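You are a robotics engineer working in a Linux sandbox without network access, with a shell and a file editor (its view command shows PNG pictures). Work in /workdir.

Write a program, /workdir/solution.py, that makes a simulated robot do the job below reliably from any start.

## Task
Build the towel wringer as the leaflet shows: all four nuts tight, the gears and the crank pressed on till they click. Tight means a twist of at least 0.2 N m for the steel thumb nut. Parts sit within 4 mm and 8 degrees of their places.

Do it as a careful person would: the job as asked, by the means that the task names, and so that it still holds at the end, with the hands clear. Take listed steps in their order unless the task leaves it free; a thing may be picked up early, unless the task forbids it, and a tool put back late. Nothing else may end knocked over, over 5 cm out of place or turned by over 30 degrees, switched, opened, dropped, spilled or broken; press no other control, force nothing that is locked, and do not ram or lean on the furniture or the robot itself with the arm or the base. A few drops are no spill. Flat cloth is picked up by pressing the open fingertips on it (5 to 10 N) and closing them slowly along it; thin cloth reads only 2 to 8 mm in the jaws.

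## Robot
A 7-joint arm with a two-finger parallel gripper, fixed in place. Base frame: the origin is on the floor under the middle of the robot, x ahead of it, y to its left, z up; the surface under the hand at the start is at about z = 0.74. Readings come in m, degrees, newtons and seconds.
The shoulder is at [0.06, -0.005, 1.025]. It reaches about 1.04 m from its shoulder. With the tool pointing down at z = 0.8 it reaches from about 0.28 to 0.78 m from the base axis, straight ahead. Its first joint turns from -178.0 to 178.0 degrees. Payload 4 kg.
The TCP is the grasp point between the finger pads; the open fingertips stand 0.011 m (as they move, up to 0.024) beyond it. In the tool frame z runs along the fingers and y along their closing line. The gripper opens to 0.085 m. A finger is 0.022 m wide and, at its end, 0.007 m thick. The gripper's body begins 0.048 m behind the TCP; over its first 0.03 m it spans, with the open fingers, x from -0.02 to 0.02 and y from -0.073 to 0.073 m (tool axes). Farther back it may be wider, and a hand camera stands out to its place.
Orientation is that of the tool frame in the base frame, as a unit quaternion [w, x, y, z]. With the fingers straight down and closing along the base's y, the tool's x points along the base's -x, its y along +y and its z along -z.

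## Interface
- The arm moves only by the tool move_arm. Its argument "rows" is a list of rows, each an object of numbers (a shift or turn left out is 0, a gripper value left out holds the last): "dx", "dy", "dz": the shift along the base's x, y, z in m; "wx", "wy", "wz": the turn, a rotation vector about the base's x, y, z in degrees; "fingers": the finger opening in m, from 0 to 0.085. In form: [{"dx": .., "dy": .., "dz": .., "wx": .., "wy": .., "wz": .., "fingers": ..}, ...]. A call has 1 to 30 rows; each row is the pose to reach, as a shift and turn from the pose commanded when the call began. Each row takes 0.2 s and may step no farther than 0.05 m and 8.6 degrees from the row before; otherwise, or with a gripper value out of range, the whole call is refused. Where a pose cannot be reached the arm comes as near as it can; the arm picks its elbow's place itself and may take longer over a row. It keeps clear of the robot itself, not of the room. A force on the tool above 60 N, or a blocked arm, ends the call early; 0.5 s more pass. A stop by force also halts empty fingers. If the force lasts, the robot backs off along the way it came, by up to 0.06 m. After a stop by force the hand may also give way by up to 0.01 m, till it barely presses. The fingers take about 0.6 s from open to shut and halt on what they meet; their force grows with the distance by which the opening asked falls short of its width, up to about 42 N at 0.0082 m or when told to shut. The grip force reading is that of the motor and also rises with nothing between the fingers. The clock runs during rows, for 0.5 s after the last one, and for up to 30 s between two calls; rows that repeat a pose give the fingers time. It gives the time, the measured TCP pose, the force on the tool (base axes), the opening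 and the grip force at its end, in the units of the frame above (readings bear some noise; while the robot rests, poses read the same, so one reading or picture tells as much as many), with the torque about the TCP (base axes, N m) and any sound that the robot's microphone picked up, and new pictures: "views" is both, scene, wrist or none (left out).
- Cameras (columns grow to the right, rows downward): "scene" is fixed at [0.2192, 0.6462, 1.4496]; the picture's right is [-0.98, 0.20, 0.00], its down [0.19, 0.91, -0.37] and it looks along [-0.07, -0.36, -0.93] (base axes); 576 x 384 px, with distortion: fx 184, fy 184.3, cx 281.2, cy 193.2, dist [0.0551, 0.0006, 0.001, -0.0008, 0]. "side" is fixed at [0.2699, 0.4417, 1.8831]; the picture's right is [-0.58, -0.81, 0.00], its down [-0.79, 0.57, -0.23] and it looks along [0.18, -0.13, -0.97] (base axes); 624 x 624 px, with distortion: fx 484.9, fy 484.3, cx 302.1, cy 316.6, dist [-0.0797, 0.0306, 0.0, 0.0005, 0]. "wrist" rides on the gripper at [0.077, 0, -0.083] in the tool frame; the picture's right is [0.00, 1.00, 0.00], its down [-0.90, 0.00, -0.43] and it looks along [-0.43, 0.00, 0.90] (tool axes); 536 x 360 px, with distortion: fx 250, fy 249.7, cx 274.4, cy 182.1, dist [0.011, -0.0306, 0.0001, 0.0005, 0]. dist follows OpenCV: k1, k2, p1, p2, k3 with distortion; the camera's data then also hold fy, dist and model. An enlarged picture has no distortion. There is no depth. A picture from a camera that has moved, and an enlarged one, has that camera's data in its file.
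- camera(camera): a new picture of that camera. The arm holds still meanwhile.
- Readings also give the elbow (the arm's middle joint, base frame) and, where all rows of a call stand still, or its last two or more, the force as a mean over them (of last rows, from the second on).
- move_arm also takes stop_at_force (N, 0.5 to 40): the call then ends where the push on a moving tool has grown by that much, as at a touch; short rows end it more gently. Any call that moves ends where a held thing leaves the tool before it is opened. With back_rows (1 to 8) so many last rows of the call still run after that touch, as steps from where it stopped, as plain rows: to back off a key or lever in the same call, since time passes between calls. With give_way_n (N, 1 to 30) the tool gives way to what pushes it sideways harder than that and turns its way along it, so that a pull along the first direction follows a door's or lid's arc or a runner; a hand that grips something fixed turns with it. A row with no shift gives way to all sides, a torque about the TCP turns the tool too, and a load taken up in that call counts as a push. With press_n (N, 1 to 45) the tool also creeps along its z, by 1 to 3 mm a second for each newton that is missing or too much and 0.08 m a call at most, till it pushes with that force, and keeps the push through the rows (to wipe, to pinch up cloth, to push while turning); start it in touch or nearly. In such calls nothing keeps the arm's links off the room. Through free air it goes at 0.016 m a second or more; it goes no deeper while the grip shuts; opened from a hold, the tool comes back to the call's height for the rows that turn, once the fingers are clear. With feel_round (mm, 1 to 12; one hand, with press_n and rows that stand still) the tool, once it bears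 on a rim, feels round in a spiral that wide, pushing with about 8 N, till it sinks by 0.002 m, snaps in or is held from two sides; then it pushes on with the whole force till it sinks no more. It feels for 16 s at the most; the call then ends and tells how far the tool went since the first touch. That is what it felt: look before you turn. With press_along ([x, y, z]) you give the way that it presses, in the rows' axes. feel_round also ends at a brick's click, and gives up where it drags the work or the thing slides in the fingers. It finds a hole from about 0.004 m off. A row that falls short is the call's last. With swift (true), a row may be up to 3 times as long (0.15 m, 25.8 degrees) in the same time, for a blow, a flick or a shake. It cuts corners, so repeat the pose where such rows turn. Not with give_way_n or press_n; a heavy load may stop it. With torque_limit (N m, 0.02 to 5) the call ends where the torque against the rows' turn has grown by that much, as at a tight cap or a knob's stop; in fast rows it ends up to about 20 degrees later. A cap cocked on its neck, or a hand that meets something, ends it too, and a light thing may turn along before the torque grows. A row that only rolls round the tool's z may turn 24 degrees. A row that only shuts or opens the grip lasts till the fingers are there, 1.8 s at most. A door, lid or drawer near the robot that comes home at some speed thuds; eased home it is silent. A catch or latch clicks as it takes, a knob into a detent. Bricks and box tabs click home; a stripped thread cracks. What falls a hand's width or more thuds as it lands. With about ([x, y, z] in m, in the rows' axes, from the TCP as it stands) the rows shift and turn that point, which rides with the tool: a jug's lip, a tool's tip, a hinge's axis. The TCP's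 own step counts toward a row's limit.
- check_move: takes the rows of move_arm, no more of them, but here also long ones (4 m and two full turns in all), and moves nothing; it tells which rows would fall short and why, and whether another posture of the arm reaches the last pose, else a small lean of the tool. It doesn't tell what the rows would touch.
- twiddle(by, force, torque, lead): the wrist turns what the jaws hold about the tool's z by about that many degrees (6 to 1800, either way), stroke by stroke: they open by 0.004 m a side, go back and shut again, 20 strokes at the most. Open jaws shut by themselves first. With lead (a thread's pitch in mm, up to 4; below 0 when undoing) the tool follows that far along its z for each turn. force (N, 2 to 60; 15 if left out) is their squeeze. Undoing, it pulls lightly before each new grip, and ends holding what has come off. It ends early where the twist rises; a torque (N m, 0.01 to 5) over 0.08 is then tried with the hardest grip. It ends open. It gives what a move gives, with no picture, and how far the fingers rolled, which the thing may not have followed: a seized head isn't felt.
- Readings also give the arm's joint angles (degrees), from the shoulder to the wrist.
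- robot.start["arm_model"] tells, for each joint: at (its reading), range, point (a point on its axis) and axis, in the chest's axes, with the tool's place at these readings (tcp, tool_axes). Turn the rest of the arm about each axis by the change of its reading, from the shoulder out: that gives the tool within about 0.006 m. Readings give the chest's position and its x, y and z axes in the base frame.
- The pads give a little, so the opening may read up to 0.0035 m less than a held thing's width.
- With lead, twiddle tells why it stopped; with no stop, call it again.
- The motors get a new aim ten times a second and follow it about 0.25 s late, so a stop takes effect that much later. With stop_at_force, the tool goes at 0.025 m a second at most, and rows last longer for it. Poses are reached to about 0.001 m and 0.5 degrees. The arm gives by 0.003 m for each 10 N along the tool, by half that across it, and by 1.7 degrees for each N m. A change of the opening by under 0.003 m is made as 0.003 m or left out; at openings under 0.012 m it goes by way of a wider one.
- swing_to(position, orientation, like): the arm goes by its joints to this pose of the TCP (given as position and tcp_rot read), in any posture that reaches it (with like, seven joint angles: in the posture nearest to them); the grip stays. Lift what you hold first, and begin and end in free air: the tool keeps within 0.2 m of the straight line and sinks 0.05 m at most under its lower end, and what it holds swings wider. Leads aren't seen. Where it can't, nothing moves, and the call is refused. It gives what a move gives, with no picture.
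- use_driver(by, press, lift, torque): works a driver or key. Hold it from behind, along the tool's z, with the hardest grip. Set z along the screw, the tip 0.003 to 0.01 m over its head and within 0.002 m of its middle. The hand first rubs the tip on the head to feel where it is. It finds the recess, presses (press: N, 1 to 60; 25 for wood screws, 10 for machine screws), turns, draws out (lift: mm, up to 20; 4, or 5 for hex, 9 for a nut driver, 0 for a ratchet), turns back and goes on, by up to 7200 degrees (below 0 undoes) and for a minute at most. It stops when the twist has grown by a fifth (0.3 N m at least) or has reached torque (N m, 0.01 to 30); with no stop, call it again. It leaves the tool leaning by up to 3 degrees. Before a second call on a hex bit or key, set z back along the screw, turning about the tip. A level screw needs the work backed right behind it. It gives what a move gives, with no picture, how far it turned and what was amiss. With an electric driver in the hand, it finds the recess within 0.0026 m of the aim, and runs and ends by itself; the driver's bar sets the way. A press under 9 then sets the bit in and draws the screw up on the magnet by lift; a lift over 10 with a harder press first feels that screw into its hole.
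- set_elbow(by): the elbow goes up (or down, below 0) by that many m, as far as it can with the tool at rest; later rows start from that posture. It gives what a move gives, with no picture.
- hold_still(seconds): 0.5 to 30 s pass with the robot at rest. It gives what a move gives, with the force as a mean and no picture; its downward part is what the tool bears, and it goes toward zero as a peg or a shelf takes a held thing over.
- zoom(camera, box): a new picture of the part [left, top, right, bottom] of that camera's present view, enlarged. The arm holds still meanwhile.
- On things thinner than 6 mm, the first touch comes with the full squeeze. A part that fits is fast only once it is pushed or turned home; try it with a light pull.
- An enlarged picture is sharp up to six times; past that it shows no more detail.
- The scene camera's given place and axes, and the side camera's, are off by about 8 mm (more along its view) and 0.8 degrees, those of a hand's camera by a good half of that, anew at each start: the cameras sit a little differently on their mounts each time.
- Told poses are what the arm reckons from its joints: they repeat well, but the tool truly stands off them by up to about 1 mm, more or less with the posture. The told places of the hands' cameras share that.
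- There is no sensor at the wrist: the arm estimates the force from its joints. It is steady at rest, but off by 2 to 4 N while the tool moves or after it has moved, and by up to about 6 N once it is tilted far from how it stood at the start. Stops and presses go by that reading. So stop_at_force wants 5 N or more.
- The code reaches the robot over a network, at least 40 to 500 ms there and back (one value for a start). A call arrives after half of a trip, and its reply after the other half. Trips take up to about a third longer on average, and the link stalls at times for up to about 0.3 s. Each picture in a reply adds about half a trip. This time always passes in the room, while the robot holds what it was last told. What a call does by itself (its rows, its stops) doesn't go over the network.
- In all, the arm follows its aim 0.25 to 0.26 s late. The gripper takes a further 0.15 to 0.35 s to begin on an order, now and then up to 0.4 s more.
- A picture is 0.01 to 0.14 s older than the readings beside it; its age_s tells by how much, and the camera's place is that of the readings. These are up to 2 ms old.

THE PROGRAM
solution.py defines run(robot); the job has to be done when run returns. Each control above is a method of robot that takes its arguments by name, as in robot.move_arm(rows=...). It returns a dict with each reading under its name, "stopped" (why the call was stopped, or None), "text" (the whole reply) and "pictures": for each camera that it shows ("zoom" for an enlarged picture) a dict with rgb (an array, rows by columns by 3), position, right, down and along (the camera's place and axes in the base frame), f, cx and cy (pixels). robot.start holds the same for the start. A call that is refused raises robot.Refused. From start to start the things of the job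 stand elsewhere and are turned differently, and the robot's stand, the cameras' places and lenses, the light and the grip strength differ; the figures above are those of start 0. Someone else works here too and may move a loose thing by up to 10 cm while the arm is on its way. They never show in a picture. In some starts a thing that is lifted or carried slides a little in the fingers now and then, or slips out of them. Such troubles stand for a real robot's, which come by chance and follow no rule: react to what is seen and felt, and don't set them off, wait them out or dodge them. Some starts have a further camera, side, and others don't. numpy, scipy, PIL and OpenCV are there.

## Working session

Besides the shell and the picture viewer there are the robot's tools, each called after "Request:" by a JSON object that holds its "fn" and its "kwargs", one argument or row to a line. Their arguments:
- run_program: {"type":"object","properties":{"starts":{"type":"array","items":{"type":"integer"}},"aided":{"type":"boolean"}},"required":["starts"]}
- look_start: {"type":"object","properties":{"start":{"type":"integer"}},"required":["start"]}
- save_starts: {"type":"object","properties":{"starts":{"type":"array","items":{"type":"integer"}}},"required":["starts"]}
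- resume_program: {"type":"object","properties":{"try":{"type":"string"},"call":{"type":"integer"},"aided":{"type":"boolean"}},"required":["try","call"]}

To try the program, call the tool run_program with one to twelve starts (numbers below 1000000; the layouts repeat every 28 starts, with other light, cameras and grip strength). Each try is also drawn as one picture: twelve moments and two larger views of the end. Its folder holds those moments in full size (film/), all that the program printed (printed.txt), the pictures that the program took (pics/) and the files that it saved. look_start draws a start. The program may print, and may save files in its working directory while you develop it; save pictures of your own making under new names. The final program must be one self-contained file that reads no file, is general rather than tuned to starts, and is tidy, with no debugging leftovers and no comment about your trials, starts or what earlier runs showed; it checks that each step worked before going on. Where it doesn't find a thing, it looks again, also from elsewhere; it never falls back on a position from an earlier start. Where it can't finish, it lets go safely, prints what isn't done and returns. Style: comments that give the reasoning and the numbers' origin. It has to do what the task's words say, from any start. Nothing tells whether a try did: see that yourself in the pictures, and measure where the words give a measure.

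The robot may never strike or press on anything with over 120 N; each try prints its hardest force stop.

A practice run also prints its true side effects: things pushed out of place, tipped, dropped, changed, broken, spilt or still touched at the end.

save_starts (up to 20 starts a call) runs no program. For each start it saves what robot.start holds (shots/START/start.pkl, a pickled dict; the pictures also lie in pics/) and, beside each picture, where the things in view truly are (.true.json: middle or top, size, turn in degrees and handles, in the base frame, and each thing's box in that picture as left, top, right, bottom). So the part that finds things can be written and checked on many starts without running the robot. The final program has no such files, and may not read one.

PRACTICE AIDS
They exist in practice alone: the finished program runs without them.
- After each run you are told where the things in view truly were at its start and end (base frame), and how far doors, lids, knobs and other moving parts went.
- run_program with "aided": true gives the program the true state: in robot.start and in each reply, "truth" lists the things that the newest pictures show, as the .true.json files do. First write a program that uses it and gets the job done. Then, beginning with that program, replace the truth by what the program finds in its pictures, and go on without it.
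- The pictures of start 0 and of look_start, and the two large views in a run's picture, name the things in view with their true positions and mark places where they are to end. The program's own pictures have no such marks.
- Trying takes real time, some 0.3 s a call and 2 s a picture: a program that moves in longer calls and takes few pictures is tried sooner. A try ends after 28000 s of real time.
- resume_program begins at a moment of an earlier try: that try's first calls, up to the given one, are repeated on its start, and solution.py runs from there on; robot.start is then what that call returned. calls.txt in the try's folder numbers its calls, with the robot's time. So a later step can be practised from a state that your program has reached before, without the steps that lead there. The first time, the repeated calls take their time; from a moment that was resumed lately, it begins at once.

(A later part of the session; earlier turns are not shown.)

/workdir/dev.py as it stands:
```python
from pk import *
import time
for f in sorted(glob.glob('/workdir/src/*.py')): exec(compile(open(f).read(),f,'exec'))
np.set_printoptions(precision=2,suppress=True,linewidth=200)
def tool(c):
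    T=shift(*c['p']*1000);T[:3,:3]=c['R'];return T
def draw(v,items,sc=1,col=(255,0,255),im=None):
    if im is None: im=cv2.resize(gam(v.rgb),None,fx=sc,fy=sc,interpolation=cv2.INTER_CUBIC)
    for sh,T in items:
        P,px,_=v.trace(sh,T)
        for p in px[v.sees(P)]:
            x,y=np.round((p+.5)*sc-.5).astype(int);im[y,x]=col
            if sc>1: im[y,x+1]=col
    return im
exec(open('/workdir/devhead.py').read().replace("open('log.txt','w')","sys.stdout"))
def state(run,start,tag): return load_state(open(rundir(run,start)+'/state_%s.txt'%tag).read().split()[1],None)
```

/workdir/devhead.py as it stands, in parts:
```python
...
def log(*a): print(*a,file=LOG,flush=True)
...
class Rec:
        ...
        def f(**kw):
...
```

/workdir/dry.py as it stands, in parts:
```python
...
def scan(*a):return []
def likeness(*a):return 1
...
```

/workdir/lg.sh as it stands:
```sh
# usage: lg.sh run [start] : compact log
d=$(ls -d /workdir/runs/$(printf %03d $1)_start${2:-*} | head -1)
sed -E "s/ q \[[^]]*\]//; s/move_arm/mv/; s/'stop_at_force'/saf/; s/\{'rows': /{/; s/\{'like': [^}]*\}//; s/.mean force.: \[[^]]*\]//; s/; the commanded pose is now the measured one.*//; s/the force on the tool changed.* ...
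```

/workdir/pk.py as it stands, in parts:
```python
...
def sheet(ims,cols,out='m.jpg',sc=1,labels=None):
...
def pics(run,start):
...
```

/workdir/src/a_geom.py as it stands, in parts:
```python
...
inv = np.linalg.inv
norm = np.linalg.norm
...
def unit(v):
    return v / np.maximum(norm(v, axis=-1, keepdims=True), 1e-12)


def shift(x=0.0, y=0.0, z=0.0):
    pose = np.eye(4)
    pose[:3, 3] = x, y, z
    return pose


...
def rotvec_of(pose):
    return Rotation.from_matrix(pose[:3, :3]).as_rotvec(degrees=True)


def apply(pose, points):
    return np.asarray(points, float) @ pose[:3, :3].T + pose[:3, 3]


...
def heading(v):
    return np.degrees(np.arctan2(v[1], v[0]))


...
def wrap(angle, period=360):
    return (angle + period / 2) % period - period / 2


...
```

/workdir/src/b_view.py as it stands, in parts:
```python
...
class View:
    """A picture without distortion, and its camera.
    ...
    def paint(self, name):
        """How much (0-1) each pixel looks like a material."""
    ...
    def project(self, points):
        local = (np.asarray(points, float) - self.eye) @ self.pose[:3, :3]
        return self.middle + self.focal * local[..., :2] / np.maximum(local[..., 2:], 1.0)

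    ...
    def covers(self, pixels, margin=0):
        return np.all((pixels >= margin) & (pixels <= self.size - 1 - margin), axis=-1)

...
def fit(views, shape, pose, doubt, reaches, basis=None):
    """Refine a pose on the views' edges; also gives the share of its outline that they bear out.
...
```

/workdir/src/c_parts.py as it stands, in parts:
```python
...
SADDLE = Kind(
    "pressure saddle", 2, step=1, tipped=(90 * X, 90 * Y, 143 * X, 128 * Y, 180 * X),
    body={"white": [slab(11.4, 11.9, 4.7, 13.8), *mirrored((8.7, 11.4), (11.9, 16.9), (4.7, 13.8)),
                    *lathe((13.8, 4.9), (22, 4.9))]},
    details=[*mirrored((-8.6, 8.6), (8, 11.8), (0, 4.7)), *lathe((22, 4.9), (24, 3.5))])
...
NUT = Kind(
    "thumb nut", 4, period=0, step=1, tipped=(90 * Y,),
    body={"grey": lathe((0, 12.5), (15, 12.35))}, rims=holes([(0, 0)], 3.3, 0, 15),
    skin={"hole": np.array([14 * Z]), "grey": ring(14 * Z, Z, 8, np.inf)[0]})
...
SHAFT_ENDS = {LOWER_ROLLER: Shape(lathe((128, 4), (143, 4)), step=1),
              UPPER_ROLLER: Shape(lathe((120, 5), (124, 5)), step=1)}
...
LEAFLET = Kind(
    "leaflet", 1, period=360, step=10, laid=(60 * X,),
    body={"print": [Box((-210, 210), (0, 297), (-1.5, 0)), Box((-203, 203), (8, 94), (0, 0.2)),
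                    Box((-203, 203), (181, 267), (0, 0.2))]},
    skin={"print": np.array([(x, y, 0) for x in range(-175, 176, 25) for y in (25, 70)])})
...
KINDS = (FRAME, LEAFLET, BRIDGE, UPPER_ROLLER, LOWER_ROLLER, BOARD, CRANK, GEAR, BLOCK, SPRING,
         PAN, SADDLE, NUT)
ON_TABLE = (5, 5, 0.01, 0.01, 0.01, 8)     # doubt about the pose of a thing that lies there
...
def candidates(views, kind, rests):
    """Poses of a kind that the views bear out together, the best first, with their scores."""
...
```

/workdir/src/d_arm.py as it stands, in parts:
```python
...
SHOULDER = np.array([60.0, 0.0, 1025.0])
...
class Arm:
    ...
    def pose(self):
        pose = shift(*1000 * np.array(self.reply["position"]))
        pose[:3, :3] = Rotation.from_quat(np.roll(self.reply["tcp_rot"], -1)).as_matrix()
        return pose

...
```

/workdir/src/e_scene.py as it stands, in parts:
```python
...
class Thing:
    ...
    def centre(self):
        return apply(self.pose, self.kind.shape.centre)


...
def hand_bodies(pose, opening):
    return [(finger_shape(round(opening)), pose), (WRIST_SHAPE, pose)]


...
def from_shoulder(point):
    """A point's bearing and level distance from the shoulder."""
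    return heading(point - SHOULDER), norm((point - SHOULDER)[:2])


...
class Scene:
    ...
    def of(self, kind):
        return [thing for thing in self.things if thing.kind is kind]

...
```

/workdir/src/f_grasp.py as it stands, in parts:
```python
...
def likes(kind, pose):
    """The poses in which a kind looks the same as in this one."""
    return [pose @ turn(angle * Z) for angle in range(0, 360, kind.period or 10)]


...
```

```bash
cd /workdir && cat > t.py <<'E'
exec(open('dev.py').read())
for n in range(28):
    w=state(12 if n==26 else 26 if n<5 else 27 if n<16 else 28,n,'survey')
    L=w.scene.of(LEAFLET)[0];F=w.scene.frame
    bl,rl=from_shoulder(L.centre);bf,rf=from_shoulder(F.centre)
    foot=L.pose[:3,3]
    others=[t for t in w.scene.things if t is not L]
    fw=unit(L.pose[:3,1]*(1,1,0))
    print(n,'leaf b %.0f r %.0f  frame b %.0f r %.0f | facing-bearing %.0f | frame in leaflet axes x %.0f ahead %.0f'%(bl,rl,bf,rf,wrap(heading(L.pose[:,1])-bl),(F.centre-foot)@L.pose[:3,0],(F.centre-foot)@fw),'farthest thing %.0f'%max(from_shoulder(t.centre)[1] for t in others), 'shoulder x %.0f y %.0f'%((SHOULDER-foot)@L.pose[:3,0],(SHOULDER-foot)@fw))
E
python t.py
```

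```text
0 leaf b 23 r 837  frame b 31 r 533 | facing-bearing -20 | frame in leaflet axes x 45 ahead -238 farthest thing 836 shoulder x 292 y -709
1 leaf b 6 r 812  frame b 18 r 625 | facing-bearing -6 | frame in leaflet axes x -115 ahead -141 farthest thing 832 shoulder x 81 y -734
2 leaf b 62 r 910  frame b 66 r 605 | facing-bearing -15 | frame in leaflet axes x 36 ahead -234 farthest thing 869 shoulder x 239 y -803
3 leaf b -31 r 906  frame b -21 r 647 | facing-bearing -14 | frame in leaflet axes x -40 ahead -211 farthest thing 902 shoulder x 218 y -804
4 leaf b -27 r 872  frame b -24 r 649 | facing-bearing -14 | frame in leaflet axes x 13 ahead -153 farthest thing 876 shoulder x 204 y -773
5 leaf b 58 r 847  frame b 55 r 586 | facing-bearing -12 | frame in leaflet axes x 92 ahead -173 farthest thing 785 shoulder x 182 y -752
6 leaf b 63 r 928  frame b 60 r 633 | facing-bearing -16 | frame in leaflet axes x 110 ahead -201 farthest thing 854 shoulder x 255 y -818
7 leaf b 9 r 822  frame b 18 r 587 | facing-bearing -11 | frame in leaflet axes x -41 ahead -179 farthest thing 816 shoulder x 154 y -732
8 leaf b 27 r 856  frame b 24 r 572 | facing-bearing -30 | frame in leaflet axes x 167 ahead -158 farthest thing 843 shoulder x 426 y -668
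9 leaf b 57 r 834  frame b 56 r 591 | facing-bearing -10 | frame in leaflet axes x 59 ahead -162 farthest thing 759 shoulder x 144 y -747
10 leaf b 11 r 834  frame b 28 r 596 | facing-bearing -12 | frame in leaflet axes x -114 ahead -219 farthest thing 882 shoulder x 175 y -741
11 leaf b 13 r 826  frame b 23 r 578 | facing-bearing -10 | frame in leaflet axes x -52 ahead -195 farthest thing 824 shoulder x 144 y -739
12 leaf b 65 r 916  frame b 63 r 614 | facing-bearing -18 | frame in leaflet axes x 106 ahead -209 farthest thing 888 shoulder x 284 y -796
13 leaf b 46 r 870  frame b 52 r 626 | facing-bearing -2 | frame in leaflet axes x -56 ahead -175 farthest thing 839 shoulder x 34 y -795
14 leaf b 10 r 767  frame b 24 r 552 | facing-bearing -14 | frame in leaflet axes x -69 ahead -179 farthest thing 726 shoulder x 183 y -670
15 leaf b 49 r 831  frame b 57 r 517 | facing-bearing -5 | frame in leaflet axes x -40 ahead -248 farthest thing 833 shoulder x 71 y -753
16 leaf b 15 r 824  frame b 26 r 609 | facing-bearing -17 | frame in leaflet axes x -42 ahead -175 farthest thing 816 shoulder x 244 y -712
17 leaf b 7 r 760  frame b 10 r 472 | facing-bearing -7 | frame in leaflet axes x 15 ahead -214 farthest thing 706 shoulder x 90 y -680
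18 leaf b 10 r 816  frame b 19 r 580 | facing-bearing -11 | frame in leaflet axes x -45 ahead -181 farthest thing 832 shoulder x 152 y -727
19 leaf b 17 r 765  frame b 17 r 453 | facing-bearing -28 | frame in leaflet axes x 145 ahead -203 farthest thing 732 shoulder x 363 y -599
20 leaf b 63 r 884  frame b 61 r 621 | facing-bearing -26 | frame in leaflet axes x 133 ahead -153 farthest thing 827 shoulder x 393 y -717
21 leaf b 56 r 849  frame b 59 r 514 | facing-bearing -10 | frame in leaflet axes x 35 ahead -259 farthest thing 728 shoulder x 148 y -761
22 leaf b 19 r 887  frame b 23 r 603 | facing-bearing -18 | frame in leaflet axes x 47 ahead -210 farthest thing 863 shoulder x 277 y -767
23 leaf b 9 r 812  frame b 14 r 611 | facing-bearing -12 | frame in leaflet axes x -7 ahead -133 farthest thing 765 shoulder x 165 y -720
24 leaf b 19 r 855  frame b 22 r 600 | facing-bearing -17 | frame in leaflet axes x 52 ahead -177 farthest thing 835 shoulder x 254 y -741
25 leaf b 10 r 828  frame b 20 r 546 | facing-bearing -12 | frame in leaflet axes x -32 ahead -229 farthest thing 847 shoulder x 173 y -735
26 leaf b 12 r 701  frame b 12 r 451 | facing-bearing -8 | frame in leaflet axes x 39 ahead -172 farthest thing 664 shoulder x 95 y -620
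27 leaf b 21 r 804  frame b 23 r 497 | facing-bearing -20 | frame in leaflet axes x 92 ahead -219 farthest thing 814 shoulder x 280 y -679
```

```bash
cd /workdir && W=150 sh lg.sh 31 33 | head -222| grep -v "^ #" | grep -E "saddle|mount|leaflet|nut"; cat > t.py <<'E'
exec(open('dev.py').read())
P=pics(31,33)
w=state(31,33,'survey')
ov=[(i,p) for i,p in enumerate(P) if p['name']=='camera' and p['call']<140]
ims=[];lab=[]
for i,p in ov:
    v=View(p|{'rgb':p['rgb']},w.mount,w.white)
    px=v.project([396,157,752])
    if v.covers(px,5):
        ims.append(cv2.resize(cv2.getRectSubPix(v.rgb,(80,80),tuple(px)),None,fx=3,fy=3,interpolation=cv2.INTER_CUBIC));lab.append(i)
        ims.append(cv2.resize(cv2.getRectSubPix((v.paint('white')*255).astype('u1'),(80,80),tuple(px)),None,fx=3,fy=3)[...,None].repeat(3,2));lab.append(i)
print(w.white)
sheet(ims,6,labels=lab)
E
python t.py
```

```text
mount [ 3.85 1.31 -0.85] [0.26 0.12 0.29] [396.79 479.22 739.9 ] 104.56651077614288 0.4808337419955259 10
candidate leaflet 0.42 [502.85 721. 868.93]
candidate leaflet 0.42 [502.67 721.23 868.93]
candidate leaflet 0.33 [522.29 702.38 868.93]
candidate leaflet 0.25 [535.26 846.07 868.93]
candidate leaflet 0.24 [233.35 316.45 868.93]
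candidate leaflet 0.22 [186.04 364.07 868.93]
candidate leaflet 0.20 [163.95 386.01 868.93]
candidate leaflet 0.19 [483.02 698.13 868.93]
candidate leaflet 0.18 [402.06 148.31 868.93]
candidate pressure saddle 0.39 [468.05 167.75 751.9 ]
close_up pressure saddle [468.35 167.56 739.9 ] [ 0.3 -0.19 -0. ] [ 0. 0. -0.62] 0.58 0.91
candidate pressure saddle 0.31 [-74.53 198.07 751.9 ]
close_up pressure saddle [-74.44 197.8 739.9 ] [ 0.08 -0.28 0. ] [ 0. 0. -2.23] 0.18 0.72
candidate pressure saddle 0.29 [-68.94 207.45 751.9 ]
close_up pressure saddle [-72.91 206.6 739.9 ] [-3.97 -0.84 0. ] [-0. 0. 3.89] 0.24 0.68
candidate pressure saddle 0.26 [-95.15 190.09 751.9 ]
close_up pressure saddle [-96.31 192.34 739.9 ] [-1.17 2.25 -0. ] [-0. 0. -4.22] 0.18 0.53
candidate pressure saddle 0.16 [ 290.12 -103.55 751.9 ]
close_up pressure saddle [ 292.73 -104.97 739.9 ] [ 2.6 -1.42 -0. ] [0. 0. 2.81] 0.22 0.91
candidate thumb nut 0.63 [514.78 1.74 747.4 ]
close_up thumb nut [514.98 1.96 739.9 ] [ 0.2 0.22 -0. ] [-0. -0. 0.] 0.73 0.99
candidate thumb nut 0.59 [396.7 158.8 747.4]
close_up thumb nut [398.45 159.8 739.9 ] [1.75 1. 0. ] [-0. 0. 0.] 0.35 0.99
candidate thumb nut 0.59 [396.7 158.79 747.4 ]
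close_up thumb nut [398.43 159.55 739.9 ] [1.73 0.76 0. ] [-0. -0. 0.] 0.33 0.99
candidate thumb nut 0.57 [484.8 293.5 747.4]
close_up thumb nut [485.13 293.51 739.9 ] [ 0.33 0. -0. ] [ 0. 0. -0.] 0.78 1.00
candidate thumb nut 0.57 [437.56 220.72 747.4 ]
close_up thumb nut [437.69 220.57 739.9 ] [ 0.13 -0.15 -0. ] [-0. 0. 0.] 0.75 0.89
candidate thumb nut 0.20 [-67.62 228.38 747.4 ]
close_up thumb nut [-68.98 228.39 739.9 ] [-1.35 0. -0. ] [-0. -0. -0.] 0.23 0.00
candidate pressure saddle 0.37 [-214.21 -70.36 751.9 ]
close_up pressure saddle [-212.99 -70.61 739.9 ] [ 1.21 -0.25 -0. ] [-0. -0. 1.08] 0.25 0.96
candidate pressure saddle 0.32 [-66.87 208.15 751.9 ]
close_up pressure saddle [-66.25 206.32 739.9 ] [ 0.62 -1.83 0. ] [-0. -0. -3.25] 0.24 0.83
candidate pressure saddle 0.31 [-70.77 208.33 751.9 ]
close_up pressure saddle [-73.78 206.45 739.9 ] [-3.01 -1.89 -0. ] [-0. 0. -2.71] 0.28 0.70
candidate pressure saddle 0.29 [-150.56 177.61 751.9 ]
close_up pressure saddle [-146.71 180.38 739.9 ] [ 3.85 2.76 -0. ] [-0. -0. -4.35] 0.18 0.91
candidate pressure saddle 0.24 [-84.87 200.44 751.9 ]
close_up pressure saddle [-85.4 199.64 739.9 ] [-0.52 -0.81 0. ] [-0. -0. -2.48] 0.17 0.80
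candidate pressure saddle 0.24 [-102.94 207.48 751.9 ]
close_up pressure saddle [-101.31 210.83 739.9 ] [ 1.63 3.35 -0. ] [ 0. -0. 3.22] 0.17 0.94
candidate pressure saddle 0.23 [-88.25 198.65 751.9 ]
close_up pressure saddle [-86.65 197.61 739.9 ] [ 1.6 -1.04 -0. ] [0. 0. 4.98] 0.19 0.86
candidate pressure saddle 0.17 [-192.56 -24.46 751.9 ]
close_up pressure saddle [-191.67 -23.49 739.9 ] [ 0.89 0.97 -0. ] [-0. -0. -4.43] 0.09 0.92
candidate pressure saddle 0.16 [-184.66 -8.48 751.9 ]
close_up pressure saddle [-184.19 -7.66 739.9 ] [ 0.47 0.82 -0. ] [-0. -0. 6.22] 0.09 0.93
missing ['pressure saddle']
[101. 102.  86.]
```

View /workdir/m.jpg

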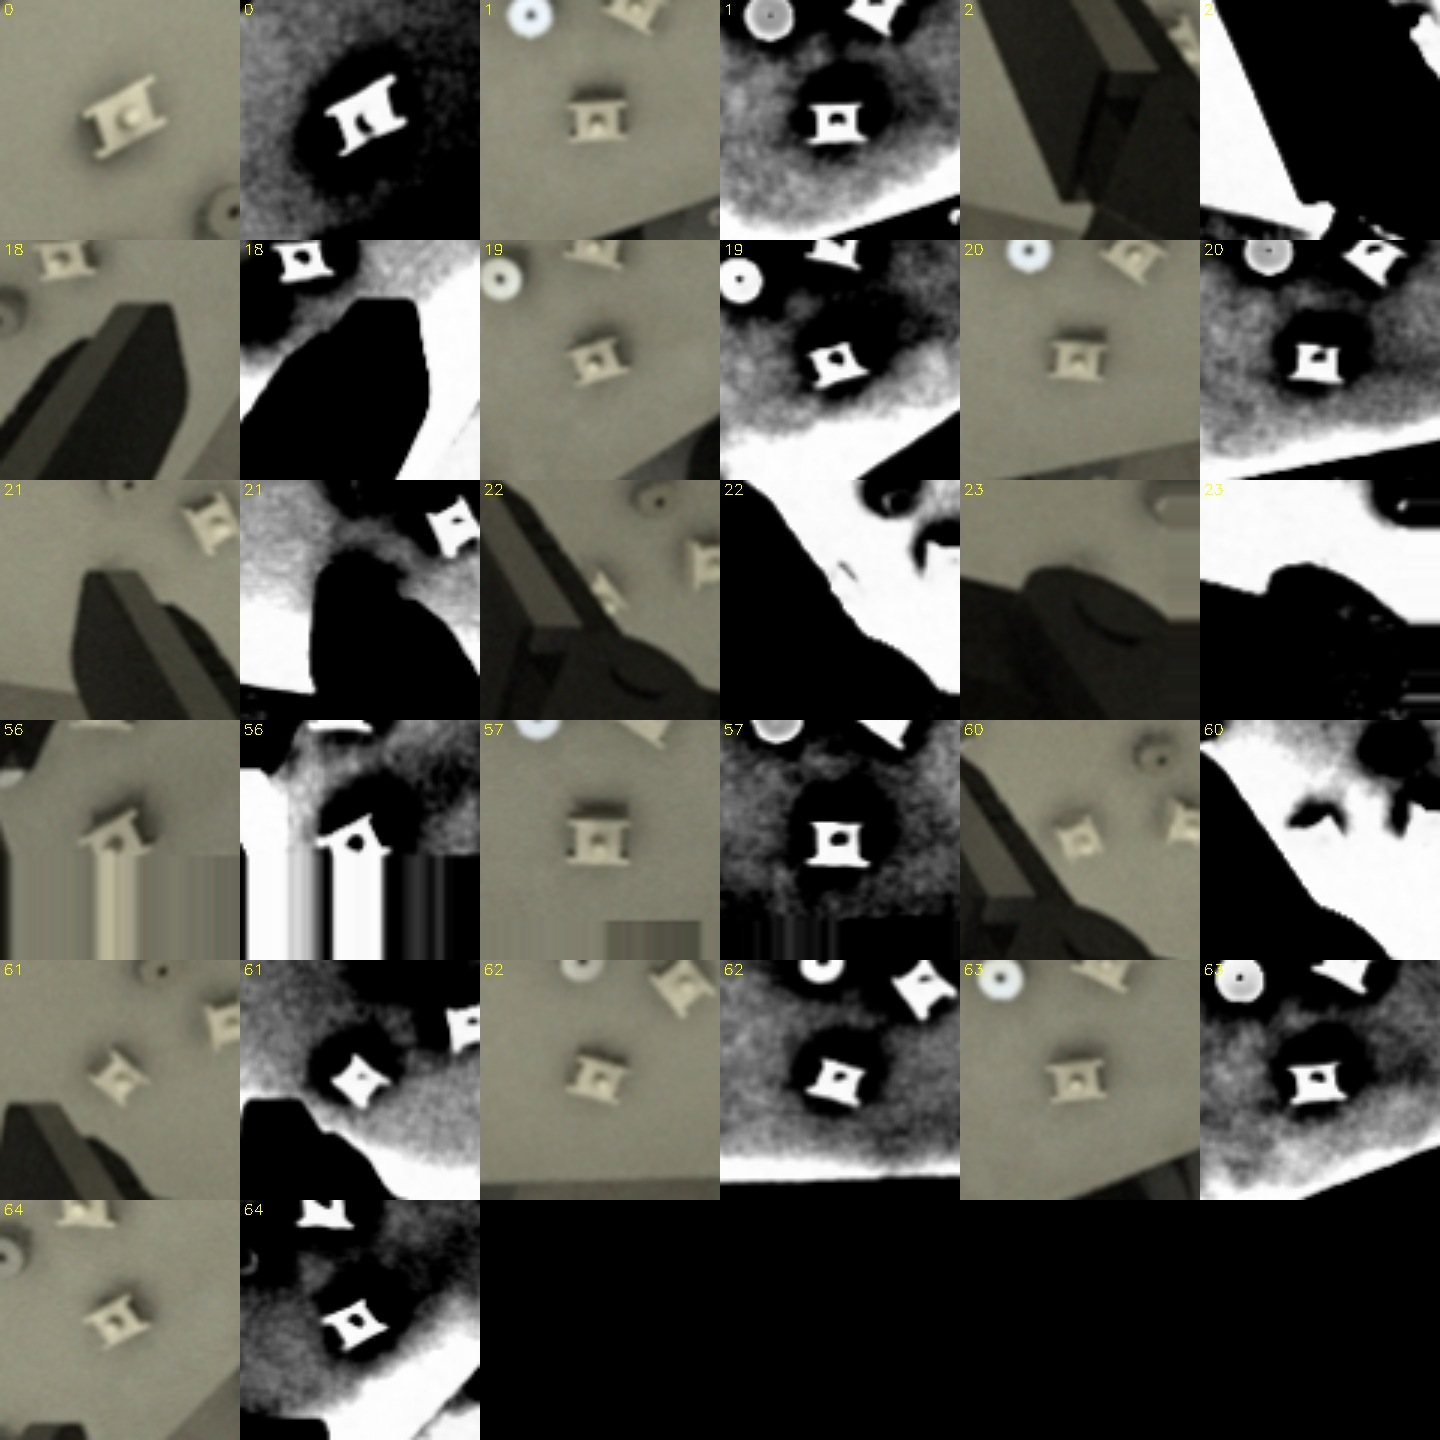

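```bash
cd /workdir && cat > stat.py_ <<'E'
E
rm stat.py_; cat > scores.py <<'E'
exec(open('dev.py').read())
import re,collections
def ref(n):
    n%=28;return state(12 if n==26 else 26 if n<5 else 27 if n<16 else 28,n,'survey')
T=collections.defaultdict(list);F=collections.defaultdict(list)
for d in sorted(sum([glob.glob('runs/%03d_start*'%int(r)) for r in sys.argv[1:]],[])):
    n=int(d.split('start')[1]);w=ref(n)
    for l in open(d+'/log.txt'):
        if l.startswith('== checkpoint survey'):break
        if l.startswith('mount'): fs=float(l.split()[-2])
        m=re.match(r'close_up (.*?) \[(.*?)\].* (\S+) (\S+)$',l)
        if m:
            k=m[1];p=np.array(m[2].split(),float);s,li=float(m[3]),float(m[4])
            ok=any(norm((t.pose[:3,3]-p)[:2])<(35 if 'roller' in k else 5) for t in w.scene.things if t.kind.name==k)
            (T if ok else F)[k].append((round(s*li**.6,2),s,li,round(fs,2),n))
for k in T:
    print(k,len(T[k]),len(F[k]),'median',np.median([x[0] for x in T[k]]));print('   true low',sorted(T[k])[:5]);print('   false high',sorted(F[k])[::-1][:5])
E
python scores.py 26 27 28 29 31
```

```text
bridge 37 0 median 0.73
   true low [(0.59, 0.62, 0.93, 0.53, 30), (0.63, 0.65, 0.95, 0.58, 1), (0.64, 0.67, 0.93, 0.57, 14), (0.66, 0.7, 0.91, 0.48, 12), (0.67, 0.7, 0.92, 0.55, 22)]
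   false high []
upper roller 42 2 median 0.59
   true low [(0.14, 0.16, 0.76, 0.55, 4), (0.26, 0.29, 0.86, 0.58, 1), (0.3, 0.33, 0.86, 0.55, 4), (0.48, 0.62, 0.66, 0.58, 9), (0.54, 0.54, 0.99, 0.48, 33)]
   false high [(0.18, 0.24, 0.62, 0.58, 1), (0.17, 0.23, 0.59, 0.58, 1)]
lower roller 37 1 median 0.56
   true low [(0.5, 0.54, 0.88, 0.51, 13), (0.5, 0.54, 0.88, 0.54, 5), (0.5, 0.56, 0.82, 0.59, 43), (0.5, 0.6, 0.73, 0.58, 9), (0.52, 0.56, 0.87, 0.55, 22)]
   false high [(0.24, 0.24, 0.97, 0.53, 30)]
feed board 74 0 median 0.81
   true low [(0.48, 0.82, 0.41, 0.58, 9), (0.54, 0.65, 0.74, 0.58, 2), (0.56, 0.56, 1.0, 0.55, 0), (0.57, 0.8, 0.57, 0.58, 9), (0.58, 0.59, 0.96, 0.53, 30)]
   false high []
crank 36 0 median 0.57
   true low [(0.53, 0.57, 0.88, 0.53, 30), (0.53, 0.59, 0.83, 0.55, 22), (0.53, 0.6, 0.81, 0.57, 18), (0.54, 0.56, 0.94, 0.57, 19), (0.54, 0.58, 0.89, 0.55, 3)]
   false high []
gear 75 5 median 0.52
   true low [(0.28, 0.56, 0.31, 0.58, 1), (0.28, 0.56, 0.32, 0.58, 1), (0.4, 0.41, 0.96, 0.53, 30), (0.46, 0.46, 1.0, 0.55, 0), (0.46, 0.47, 0.97, 0.48, 33)]
   false high [(0.5, 0.5, 1.0, 0.57, 45), (0.22, 0.25, 0.78, 0.59, 43), (0.18, 0.2, 0.87, 0.58, 1), (0.17, 0.2, 0.74, 0.59, 43), (0.14, 0.18, 0.62, 0.59, 43)]
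bearing block 74 0 median 0.71
   true low [(0.46, 0.69, 0.51, 0.48, 12), (0.49, 0.67, 0.59, 0.59, 21), (0.52, 0.59, 0.82, 0.48, 33), (0.54, 0.66, 0.71, 0.54, 17), (0.54, 0.7, 0.65, 0.58, 9)]
   false high []
spring 74 0 median 0.59
   true low [(0.4, 0.64, 0.45, 0.54, 17), (0.41, 0.63, 0.48, 0.54, 17), (0.45, 0.63, 0.58, 0.54, 17), (0.49, 0.72, 0.53, 0.55, 4), (0.49, 0.72, 0.53, 0.58, 1)]
   false high []
drip pan 42 46 median 0.47
   true low [(0.37, 0.37, 0.99, 0.62, 8), (0.37, 0.44, 0.75, 0.58, 9), (0.37, 0.44, 0.76, 0.58, 9), (0.38, 0.38, 0.99, 0.62, 8), (0.39, 0.39, 0.99, 0.57, 19)]
   false high [(0.36, 0.36, 0.98, 0.59, 20), (0.33, 0.33, 0.99, 0.58, 24), (0.32, 0.33, 0.95, 0.59, 43), (0.31, 0.31, 1.0, 0.58, 24), (0.31, 0.31, 0.98, 0.59, 20)]
pressure saddle 72 30 median 0.63
   true low [(0.52, 0.66, 0.67, 0.52, 6), (0.53, 0.63, 0.74, 0.58, 24), (0.53, 0.63, 0.76, 0.61, 15), (0.55, 0.58, 0.91, 0.48, 33), (0.55, 0.62, 0.83, 0.59, 21)]
   false high [(0.28, 0.28, 1.0, 0.59, 25), (0.28, 0.28, 0.98, 0.56, 16), (0.25, 0.26, 0.91, 0.54, 17), (0.24, 0.26, 0.9, 0.53, 30), (0.24, 0.25, 0.96, 0.48, 33)]
thumb nut 142 94 median 0.69
   true low [(0.48, 0.49, 0.97, 0.55, 22), (0.51, 0.71, 0.58, 0.58, 9), (0.52, 0.52, 0.99, 0.51, 6), (0.52, 0.52, 0.99, 0.52, 6), (0.52, 0.52, 0.99, 0.56, 16)]
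   false high [(0.35, 0.35, 0.99, 0.48, 33), (0.33, 0.33, 0.99, 0.48, 33), (0.31, 0.31, 0.99, 0.59, 43), (0.3, 0.3, 0.99, 0.59, 43), (0.22, 0.27, 0.73, 0.54, 5)]
```

```bash
cd /workdir && cat > cands.py <<'E'
# offline: how the true things rank among the candidates. usage: cands.py run:start ...
exec(open('dev.py').read())
def ref(n):
    n%=28;return state(12 if n==26 else 26 if n<5 else 27 if n<16 else 28,n,'survey')
def setup(run,n):
    w=state(run,n,'survey');r=ref(n);P=pics(run,n)
    z=[i for i,p in enumerate(P) if p['name']=='zoom'][0]
    k=[i for i,p in enumerate(P) if p['name']=='camera' and i>z][0];ids=[]
    while P[k]['name']=='camera': ids.append(k);k+=1
    views=[]
    for i in ids:
        v=View(P[i]|{'rgb':P[i]['rgb']},w.mount,w.white);v.hand=hand_bodies(tool(P[i]),85)[:1];views.append(v)
    for t in r.scene.things: t.pose=shift(z=w.scene.table-r.scene.table)@t.pose
    return w,r,views
def test(run,n,only=None):
    w,r,views=setup(run,n);known=[w.scene.frame];out=[]
    for kind in KINDS[1:]:
        T=r.scene.of(kind)
        if not only or any(o in kind.name for o in only):
            for v in views: v.blockers=[(t.kind.shape,t.pose) for t in known]
            C=candidates(views,kind,[shift(z=w.scene.table)@x for x in kind.laid])
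            def near(p,t,lim): return norm(apply(p,kind.shape.centre)-t.centre)<lim
            lim=12 if kind.shape.radius>100 else 4
            tr=[max([s for s,p in C if near(p,t,lim) and (kind in SHAFT_ENDS or not kind.period or min(norm(rotvec_of(l@inv(p))) for l in likes(kind,t.pose))<12)],default=0) for t in T]
            fa=[s for s,p in C if not any(near(p,t,30) for t in T)]
            out.append('%s %.2f/%.2f(%d)%s'%(kind.name.split()[-1][:4],min(tr),max(fa,default=0),sum(s>.15 for s in fa),'!!' if min(tr)<.2 else '!' if min(tr)<max(fa,default=0) else ''))
        known+=T
    print(run,n,' '.join(out),flush=True)
if sys.argv[0].endswith('cands.py'):
    for a in sys.argv[1:]: test(*map(int,a.split(':')),only=os.environ.get('K','').split(',') if os.environ.get('K') else None)
E
time python cands.py 31:33 31:43 31:30 31:45
```

```text
31 33 leaf 0.42/0.25(6) brid 0.62/0.16(2) roll 0.55/0.19(3) roll 0.00/0.45(12)!! boar 0.73/0.43(4) cran 0.50/0.00(0) gear 0.57/0.25(3) bloc 0.53/0.00(0) spri 0.44/0.00(0) pan 0.54/0.29(6) sadd 0.00/0.31(5)!! nut 0.57/0.20(2)
31 43 leaf 0.36/0.41(7)! brid 0.67/0.00(0) roll 0.61/0.00(0) roll 0.00/0.30(7)!! boar 0.73/0.14(0) cran 0.48/0.06(0) gear 0.50/0.16(1) bloc 0.00/0.00(0)!! spri 0.00/0.00(0)!! pan 0.55/0.24(4) sadd 0.37/0.12(0) nut 0.53/0.25(1)
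31 30 leaf 0.41/0.24(2) brid 0.43/0.11(0) roll 0.40/0.12(0) roll 0.00/0.38(4)!! boar 0.52/0.25(2) cran 0.47/0.00(0) gear 0.47/0.29(2) bloc 0.37/0.00(0) spri 0.00/0.00(0)!! pan 0.42/0.42(7)! sadd 0.32/0.38(4)! nut 0.36/0.31(1)
31 45 leaf 0.42/0.23(2) brid 0.69/0.00(0) roll 0.31/0.34(5)! roll 0.26/0.52(8)! boar 0.73/0.30(2) cran 0.56/0.00(0) gear 0.00/0.22(3)!! bloc 0.54/0.18(5) spri 0.44/0.00(0) pan 0.61/0.33(7) sadd 0.00/0.25(3)!! nut 0.49/0.27(2)
real	4m40.731s
user	5m1.036s
sys	0m1.628s
```

```bash
cd /workdir && cat > t.py <<'E'
exec(open('cands.py').read())
for n in (43,45,30):
    w=state(31,n,'survey');r=ref(n);P=pics(31,n)
    tr={}
    for p in P[:40]:
        for t in p['truth'] or []: tr[t['name']]=t
    print(n,w.scene.table,r.scene.table)
    if n==43: print(list(tr.values())[:3])
    for t in w.scene.things:
        o=min(r.scene.of(t.kind),key=lambda o:norm(o.centre-t.centre))
        print('  ',t.kind.name,t.centre.round(1),(t.centre-o.centre).round(1)[:2],end=';')
    print()
E
python t.py
```

```text
43 740.1087661501441 740.2061082139529
[{'name': 'wringer frame', 'centre': [0.346, 0.431, 0.841], 'size': [0.25, 0.17, 0.202], 'yaw': -45.0, 'tilt': 0, 'foot_top_z': [0.74, 0.942]}, {'name': 'drip pan', 'centre': [0.258, 0.261, 0.751], 'size': [0.16, 0.055, 0.022], 'yaw': -42.0, 'tilt': 0, 'foot_top_z': [0.74, 0.762]}, {'name': 'bearing block', 'centre': [0.715, 0.254, 0.753], 'size': [0.023, 0.034, 0.026], 'yaw': 129.0, 'tilt': 0, 'foot_top_z': [0.74, 0.766]}]
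   frame [346.9 431.  841.1] [ 2.2 -0.7];   leaflet [348.9 202.8 869.1] [-255.3 -425. ];   bridge [574.1 264.7 762.1] [ 2.5 -2. ];   upper roller [112.2 602.3 767.7] [ 2.5 -0.4];   lower roller [ 56.4 544.2 767.7] [ 2.2 -0.2];   feed board [228.1 764.5 762.1] [ 3.3 -1. ];   feed board [296.2 798.5 762.1] [ 3.6 -1.3];   gear [640.2  68.8 745.1] [ 1.9 -2.1];   bearing block [344.5 608.  753.1] [ 3.  -0.8];   bearing block [715.1 253.6 753.1] [ 2.5 -1.3];   spring [542.4 490.8 753.1] [ 3.1 -0.9];   drip pan [622.5 754.1 750.6] [366.7 493.1];   pressure saddle [479.2 538.3 752.1] [ 2.9 -1.5];   thumb nut [569.6  99.4 747.6] [ 1.9 -1.8];   thumb nut [871.  569.  747.6] [303.3 467.9];
45 740.2134803315429 740.1163002611955
   frame [525.5  80.3 841.2] [0.3 1.7];   leaflet [812.9 106.6 869.2] [-1.2 10.4];   bridge [ 616.6 -249.5  762.2] [0.7 0.5];   upper roller [454.9 422.9 767.8] [-1.8  4.1];   lower roller [376.7 401.8 767.8] [-1.5  2.3];   feed board [590.4 342.6 762.2] [-1.6 -0. ];   feed board [666.  350.7 762.2] [-1.8  1.3];   crank [ 511.2 -217.   751.3] [0.8 3.2];   gear [ 391.6 -264.5  745.2] [1.8 1.4];   gear [ 576.3 -445.1  745.2] [3.  4.7];   bearing block [ 321.1 -230.   753.2] [1.  0.6];   bearing block [ 410.3 -159.3  753.2] [0. 2.];   spring [ 711.1 -181.1  753.2] [0.5 2.5];   spring [384.7 -48.5 753.2] [-1.9  2.5];   drip pan [348.6  85.4 750.7] [-1.1  0.1];   pressure saddle [ 518.9 -106.2  752.2] [0.9 2. ];   pressure saddle [663.9  47.2 752.2] [-1.1  4.3];   thumb nut [ 377.2 -357.   747.7] [1.5 2.4];   thumb nut [ 326.1 -325.5  747.7] [0.9 1.6];   thumb nut [ 709.4 -277.   747.7] [0.8 2. ];   thumb nut [668.7 -89.2 747.7] [1.2 0.5];
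30 740.3089765699499 740.262753264734
   frame [301.1 553.6 841.3] [-0.6 -0.9];   leaflet [486.6 801.6 869.3] [-0.3 -2.1];   bridge [600.8 454.5 762.3] [ 1.  -0.4];   upper roller [ 59.8 702.2 767.9] [0.6 0.5];   lower roller [ -3.  648.7 767.9] [-0.2 -1.8];   feed board [140.2 819.  762.3] [ 1.  -3.3];   feed board [208.2 855.6 762.3] [ 1.3 -1.2];   crank [638.1 101.2 751. ] [ 0.9 -2.4];   gear [517.8 116.2 745.3] [ 1.5 -1.8];   gear [463.3 191.4 745.3] [ 1.3 -2.1];   bearing block [715.6 191.9 753.3] [-1.4 -1. ];   bearing block [400.7 413.1 753.3] [ 1.8 -1.7];   spring [501.3 383.  753.3] [ 1.9 -2.6];   spring [307.1 255.2 753.3] [ 0.5 -1.2];   drip pan [200.8 412.9 750.8] [ 1.8 -0.7];   pressure saddle [558.9 211.2 752.3] [ 0.9 -2.2];   pressure saddle [780.2 327.8 752.3] [ 0.  -1.8];   thumb nut [398.6 262.  747.8] [ 0.6 -1.7];   thumb nut [470.9 425.3 747.8] [ 1.8 -1.9];   thumb nut [600.9 271.2 747.8] [ 1.4 -2.4];   thumb nut [427.1 629.2 747.8] [ 0.7 -0.7];
```

```bash
cd /workdir && sed -i 's/lim=12 if kind.shape.radius>100 else 4/lim=40 if kind in SHAFT_ENDS else 20 if kind.shape.radius>100 else 8/; s/near(p,t,30)/near(p,t,max(30,lim))/' cands.py && cat > t.py <<'E'
exec(open('cands.py').read())
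w,r,views=setup(31,33)
known=[t for t in r.scene.things if t.kind not in (SADDLE,NUT)]
for v in views:
    v.blockers=[(t.kind.shape,t.pose) for t in known]
    print('grain %.2f'%v.grain,[('%.2f'%s,p[:2,3].round().tolist()) for s,p in scan(v,SADDLE,shift(z=w.scene.table)@SADDLE.laid[0])])
t=min(r.scene.of(SADDLE),key=lambda t:norm(t.centre[:2]-(396,157)))
p,s=fit(views,SADDLE.shape,t.pose,ON_TABLE,(6,4,2));print(p[:3,3],s,likeness(views,SADDLE,p))
E
python t.py; W=150 sh lg.sh 31 30 | grep -v "^ #" | grep -E "^mount|^frame " | head -60; cat cal.py
```

```text
grain 1.26 [('0.48', [465.0, 172.0]), ('0.37', [285.0, -103.0]), ('0.32', [463.0, 173.0]), ('0.32', [298.0, -107.0]), ('0.31', [259.0, 175.0])]
grain 1.26 [('0.46', [466.0, 167.0]), ('0.45', [435.0, 222.0]), ('0.42', [516.0, 3.0]), ('0.41', [436.0, 221.0]), ('0.40', [436.0, 224.0])]
grain 1.29 [('0.52', [466.0, 167.0]), ('0.36', [466.0, 165.0]), ('0.35', [140.0, 236.0]), ('0.34', [393.0, 156.0]), ('0.34', [437.0, 219.0])]
grain 1.35 [('0.51', [468.0, 166.0]), ('0.43', [-96.0, 190.0]), ('0.43', [-79.0, 203.0]), ('0.36', [-69.0, 209.0]), ('0.36', [-55.0, 242.0])]
grain 1.39 [('0.46', [469.0, 165.0]), ('0.39', [-72.0, 208.0]), ('0.35', [-81.0, 200.0]), ('0.35', [-71.0, 210.0]), ('0.35', [468.0, 163.0])]
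grain 1.32 [('0.34', [-83.0, 199.0]), ('0.30', [-86.0, 198.0]), ('0.30', [-277.0, 740.0]), ('0.29', [-78.0, 205.0]), ('0.26', [-73.0, 211.0])]
grain 1.27 [('0.23', [-300.0, 765.0]), ('0.21', [-298.0, 763.0]), ('0.20', [-285.0, 753.0]), ('0.17', [-395.0, 903.0]), ('0.17', [-204.0, 1092.0])]
grain 1.37 [('0.14', [534.0, 392.0]), ('0.14', [336.0, 374.0]), ('0.13', [547.0, 400.0]), ('0.13', [338.0, 368.0]), ('0.13', [332.0, 383.0])]
grain 1.31 [('0.37', [481.0, 292.0]), ('0.35', [438.0, 218.0]), ('0.31', [483.0, 295.0]), ('0.29', [485.0, 289.0]), ('0.27', [438.0, 221.0])]
grain 1.11 [('0.44', [483.0, 295.0]), ('0.38', [482.0, 292.0]), ('0.36', [484.0, 296.0]), ('0.35', [464.0, 167.0]), ('0.24', [436.0, 218.0])]
[393.98 158.32 739.9 ] 0.45953806113363965 0.7494852
frame 0.32390833
frame 0.3533371
mount [0.85 2.4 1.97] [-0.18 0.11 0.69] [301.13 553.56 740.31] 134.0292871321654 0.5313356667807276 10
frame [0.03 0.08] [0.03] 0.67 163
frame [0.13 0.14] [0.06] 0.55 136
frame [-0.12 -0.47] [-0.02] 0.57 1118
frame [ 0.13 -0.33] [0.01] 0.54 975
frame again [-1.46 -1.73 0. ] [ 0. 0. -1.38] 0.5200449078959518
frame [0.14 1.73] [0.12] 0.59 202
frame [-0.06 0.3 ] [0.] 0.56 174
frame [-0.55 -0.9 ] [0.05] 0.38 201
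frame [-0.72 -1.04] [-0.06] 0.36 177
frame [-0.7 -1.99] [0.35] 0.63 545
frame [0.3 0.2] [0.22] 0.69 498
frame [-0.68 1.36] [0.16] 0.62 263
frame [0.12 0.06] [0.06] 0.53 236
frame [ 0.58 -0.99] [-0.13] 0.53 208
frame [ 0.36 -1.34] [-0.21] 0.57 190
frame [-0.92 1.36] [0.06] 0.61 75
frame [0.39 0.01] [0.04] 0.57 43
frame [ 0.01 -0.31] [-0.01] 0.67 151
frame [ 0.05 -0.09] [0.03] 0.65 140
frame [-0.67 -1.04] [-0.12] 0.63 202
frame [-0.1 -0.07] [-0.] 0.60 203
frame [-0.05 -0.06] [-0.08] 0.59 195
frame [0.11 0.09] [0.01] 0.58 174
frame [1.91 1.23] [0.01] 0.64 102
frame [-0.35 0.19] [0.02] 0.68 95
frame [ 0.35 -0. ] [0.09] 0.64 121
frame [-1.62 0.78] [-0.04] 0.58 163
frame [0.23 0.05] [-0.02] 0.60 164
frame [0.04 0.02] [-0.01] 0.61 160
from dev import *
import re
def calviews(run,n):
    P=pics(run,n);w=state(run,n,'survey');L=open(rundir(run,n)+'/log.txt').read().split('\n')
    k=[i for i,l in enumerate(L) if l.startswith('mount')][0]
    I=[int(l.split()[-1]) for l in L[:k] if ' zoom pic' in l];views=[];pads=[]
    for j,i in enumerate(I):
        v=View(P[i],np.eye(4),w.white)
        if j%3==0: pads.append((v,tool(P[i])))
        else: v.hand=hand_bodies(tool(P[i]),85)[:1];views.append(v)
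    return w,views,pads
```

```bash
cd /workdir && W=170 sh lg.sh 31 30 | sed -n '305,340p;505,540p;608,640p'
```

```text
close_up bearing block [397.78 415.4 740.31] [-0.41 0.6 -0. ] [-0. 0. 0.05] 0.72 0.74
 #173 mv {1} t 370.9 [397.8 414.7 779.3] F [0.6, 1.0, 1.4] w 22.7 36.1 {}
gripped bearing block 22.700000000000003 [-0.4 -0.58 -0.06]
 #174 mv {5, saf: 20} t 372.5 [398. 414.9 786.9] F [0.1, -0.2, -0.5] w 22.7 35.9 
feel [0. 0. 8.] left 0.0
 #175 mv {3, saf: 15} t 374.5 [398.2 414.9 817. ] F [1.2, 1.4, -1.5] w 22.7 35.0 
 #176 zoom pic 81
hold [ 0. -0.2 0. ] [-0.2 -0.1 0.4] 0.73 [ 0.3 -0.1 0. ] [ 0. 10.7 0. ] 0.54 
route 1 279.9999999999998
 #177 mv {12} t 378.5 [ 397.9 415.3 1020.3] F [-1.4, 1.2, -0.2] w 22.7 35.8 
 #178 swing_to t 382.3 [ 216.3 618.1 1020.3] F [0.4, 1.7, -0.1] w 22.7 36.1 
 #179 mv {5, saf: 15} t 385.4 [217.6 618.5 962.4] F [-0.1, 0.6, 0.5] w 22.7 35.6 
 #180 mv {3, saf: 15} t 386.9 [216.3 617.9 944.2] F [1.3, -0.2, 1.5] w 22.7 36.4 
 #181 zoom pic 82
hold [-0.9 0. 0. ] [-0.2 0. 0.6] 0.78 [0. 0.2 0. ] [-0.1 -8.8 0.2] 0.57 
frame [-0.55 -0.9 ] [0.05] 0.38 201
 #182 mv {2, saf: 15} t 388.9 [217.6 619. 937.1] F [1.8, -0.5, 1.9] w 22.7 36.0 
 #183 zoom pic 83
hold [-0.7 -0. 0. ] [-0.2 -0. 0.7] 0.76 [-0.2 0.2 4.6] [-0.1 -3.6 0.1] 0.58 
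frame [-0.72 -1.04] [-0.06] 0.36 177
 #184 mv {2, saf: 15} t 390.9 [217.6 619. 935.1] F [0.8, -0.4, 1.1] w 22.7 35.6 
 #185 mv {10, saf: 7} t 393.5 [217. 618.9 932.2] F [0.5, -0.1, 1.6] w 22.7 35.7 stopped in row 10: touch
 #186 mv {7, saf: 7} t 395.4 [216.9 618.7 932.2] F [0.1, -0.6, 1.7] w 22.7 36.1 stopped in row 6: touch
feel [-0. 0. -8.8] left 5.7
slid to 87.9 of 16.0
 #187 mv {3, 'press_n': 8, 'feel_round': 3, 'press_along': [-0.0, 0.0, -1.0]} t 407.0 [214.3 616. 852.5] F [1.4, -1.6, -0.5] w 22.7 35.4 {, 'the tool went since the first
FELT to 8.2
slid to 8.2 of 16.0
 #188 mv {1} t 408.5 [214.1 615.6 852.1] F [1.4, -1.5, 0.2] w 31.4 0.0 {}
 #189 mv {4, saf: 15} t 411.1 [213.6 615.5 897. ] F [0.0, 0.6, -0.3] w 31.4 0.2 
route 1 280.0
 #190 mv {8} t 413.7 [ 214. 615.4 1019.5] F [0.0, -0.3, 0.8] w 31.4 0.0 
 #191 swing_to t 417.2 [ 269. 539.2 1020.4] F [0.4, 1.3, 0.7] w 31.4 0.0 
 #192 mv {8, saf: 15} t 421.8 [268.4 539.8 925.7] F [1.0, 0.7, 0.4] w 31.4 0.1 
 #193 zoom pic 84
close_up bearing block [216.57 619.43 805.23] [ 0.21 1.36 -0.08] [ 0.04 0.17 -0.21] 0.44 0.54
 #293 zoom pic 115
hold [-0.8 0.2 -0.1] [-0. 0.5 -0.1] 0.61 [-2.7 0.2 -0. ] [-0. 1. -0.1] 0.54 
route 1 280.0000000000002
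 #294 mv {11} t 630.5 [ 57. 704. 1020.6] F [0.3, 2.1, -3.7] w 44.2 35.5 
 #295 swing_to t 633.6 [ 291.9 548.7 1020.8] F [0.4, 0.8, -2.5] w 44.2 36.1 
 #296 mv {6, saf: 15} t 637.3 [292. 549.3 946.5] F [-0.1, 0.7, -4.2] w 44.2 35.7 
 #297 mv {3, saf: 15} t 638.9 [292.2 548.6 927.9] F [0.4, -0.6, -4.4] w 44.2 35.7 
 #298 camera pic 116
 #299 zoom pic 117
hold [-0.3 0.3 -0.1] [ 0.1 -0.5 0.3] 0.37 [ 0.3 -0.1 -0. ] [0. 3.3 0.3] 0.35 
frame [-0.92 1.36] [0.06] 0.61 75
 #300 mv {2, saf: 15} t 642.3 [290.8 550.6 922. ] F [0.2, -0.4, -4.3] w 44.2 35.6 
 #301 camera pic 118
 #302 zoom pic 119
hold [-1.2 -0. -0.2] [ 0.1 -0.2 0.1] 0.50 [-0.3 -0. -0. ] [-0. 1.7 -0.3] 0.43 
frame [0.39 0.01] [0.04] 0.57 43
 #303 mv {2, saf: 15} t 645.4 [291.8 550.4 920. ] F [0.3, 0.1, -3.7] w 44.2 35.8 
 #304 mv {11, saf: 7} t 648.4 [291.9 550. 912. ] F [0.3, -1.0, -3.4] w 44.2 35.1 
feel [-0. 0. -9.01] left 1.0
 #305 mv {11, saf: 7} t 650.8 [291.6 550.2 895.7] F [1.7, -0.1, -0.9] w 44.2 34.9 stopped in row 9: touch
 #306 mv {8, saf: 7} t 652.3 [291.6 550.2 895.6] F [0.2, -0.5, -1.8] w 44.2 35.6 stopped in row 4: touch
feel [ -0. 0. -27.5] left 12.1
slid to 14.6 of -1.5
 #307 mv {3, 'press_n': 8, 'feel_round': 3, 'press_along': [-0.0, 0.0, -1.0]} t 669.5 [291.2 550.1 895.4] F [-0.2, -4.3, 4.6] w 44.2 35.8 {, 'the tool went since the firs
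FELT to 14.4
 #308 mv {1} t 671.5 [291.1 550.1 895.6] F [0.3, 0.1, 0.8] w 51.8 0.0 {}
 #309 mv {5, saf: 15} t 674.2 [291.8 552.3 937.7] F [-0.6, 0.3, -0.8] w 51.8 0.1 
 #310 zoom pic 120
close_up upper roller [291.66 552.4 869.03] [1.27 1.37 2.22] [ 0.17 0.2 -1.36] 0.36 0.98
== checkpoint s6 call 310 real 801
take pressure saddle 0.6 [558.93 211.17 752.31] [ 0. 0. 31.35] [ 0. 0. -1.] 14.0 6
 #311 mv {1} t 676.5 [291.7 552.2 937.4] F [-0.6, 0.3, -0.9] w 37.1 0.1 {}
route 1 250.0000000000001
 #312 mv {4} t 678.3 [292.2 553. 989. ] F [-0.2, 2.2, 0.0] w 37.1 0.0 
 #313 swing_to t 687.1 [558.7 210.8 990.2] F [0.6, 1.8, 0.4] w 37.1 0.0 
 #314 mv {12, saf: 15} t 694.5 [559.3 211.4 826.7] F [1.0, 0.8, -0.1] w 37.1 0.1 
hold [ 0.1 0. -0.1] [0. 0.3 0.1] 0.65 [-0.3 -0.1 -0. ] [ 0. -6.9 0. ] 0.61 
frame [-0.1 -0.07] [-0.] 0.60 203
 #355 mv {2, saf: 15} t 774.7 [206.8 607.7 941.1] F [-0.2, -5.5, 26.8] w 22.7 36.0 
 #356 mv {8, saf: 7} t 776.0 [206.4 608.3 941.1] F [0.0, -0.5, 3.4] w 22.7 36.3 stopped in row 3: touch
feel [ 0. -0. -18.77] left 30.5
slid to 33.8 of 10.0
 #357 mv {6, saf: 20} t 777.8 [207.1 608.4 952.5] F [-0.7, 1.6, -0.8] w 22.7 35.3 
feel [-0. 0. 12.07] left 0.7
 #358 mv {2, saf: 15} t 778.8 [206.7 606.6 952.5] F [0.1, 1.5, -0.7] w 22.7 35.6 
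 #359 zoom pic 132
hold [ 0.5 -0.2 -0.3] [-0. 0.1 -0.1] 0.36 [ 0.5 -0.1 6.7] [ 0. 2.4 -0.1] 0.38 
frame [-0.05 -0.06] [-0.08] 0.59 195
 #360 mv {2, saf: 15} t 780.9 [206.8 606.2 945.6] F [0.1, 1.9, 1.0] w 22.7 35.9 
 #361 zoom pic 133
hold [ 0.6 -0. -0.4] [0. 0. 0.1] 0.36 [0.6 0.1 3.3] [-0. 0.9 0. ] 0.40 
frame [0.11 0.09] [0.01] 0.58 174
 #362 mv {2, saf: 15} t 783.0 [206.5 606.3 943.4] F [-0.3, 2.0, 0.5] w 22.7 35.6 
 #363 mv {10, saf: 7} t 785.5 [206.8 606.5 941.4] F [-1.2, 1.7, 1.9] w 22.7 35.4 stopped in row 9: touch
 #364 mv {7, saf: 7} t 787.3 [206.7 606.4 941.4] F [-1.1, 1.7, 2.0] w 22.7 36.0 stopped in row 6: touch
feel [ 0. -0. -8.39] left 6.0
slid to 15.5 of -1.5
 #365 mv {3, 'press_n': 8, 'feel_round': 3, 'press_along': [0.0, -0.0, -1.0]} t 796.6 [210.8 601.9 917.6] F [1.2, 1.9, 1.7] w 22.7 35.8 stopped in row 3: it sank and bear
FELT to -8.4
slid to -8.4 of -1.5
 #366 mv {1} t 797.8 [210.8 601.8 917.4] F [1.1, 0.9, 1.0] w 30.7 0.0 {}
 #367 mv {5, saf: 15} t 800.4 [211. 602.1 962.3] F [-1.8, 1.8, 2.6] w 30.7 0.2 
 #368 zoom pic 134
close_up pressure saddle [214.43 614.53 877.48] [ 0.41 -0.33 -0.83] [0.28 0.05 0.41] 0.24 0.88
route 1 250.0
 #369 mv {3} t 802.1 [210.6 601.7 990.5] F [-0.5, 1.1, 1.1] w 30.7 0.1 
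 #370 swing_to t 804.3 [ 234.1 563.5 1021. ] F [-0.9, -0.3, 1.2] w 30.7 0.1 
 #371 zoom pic 135
close_up pressure saddle [214.86 614.93 878.26] [ 0.84 0.07 -0.05] [ 0.01 0.09 -0.69] 0.30 0.82
```

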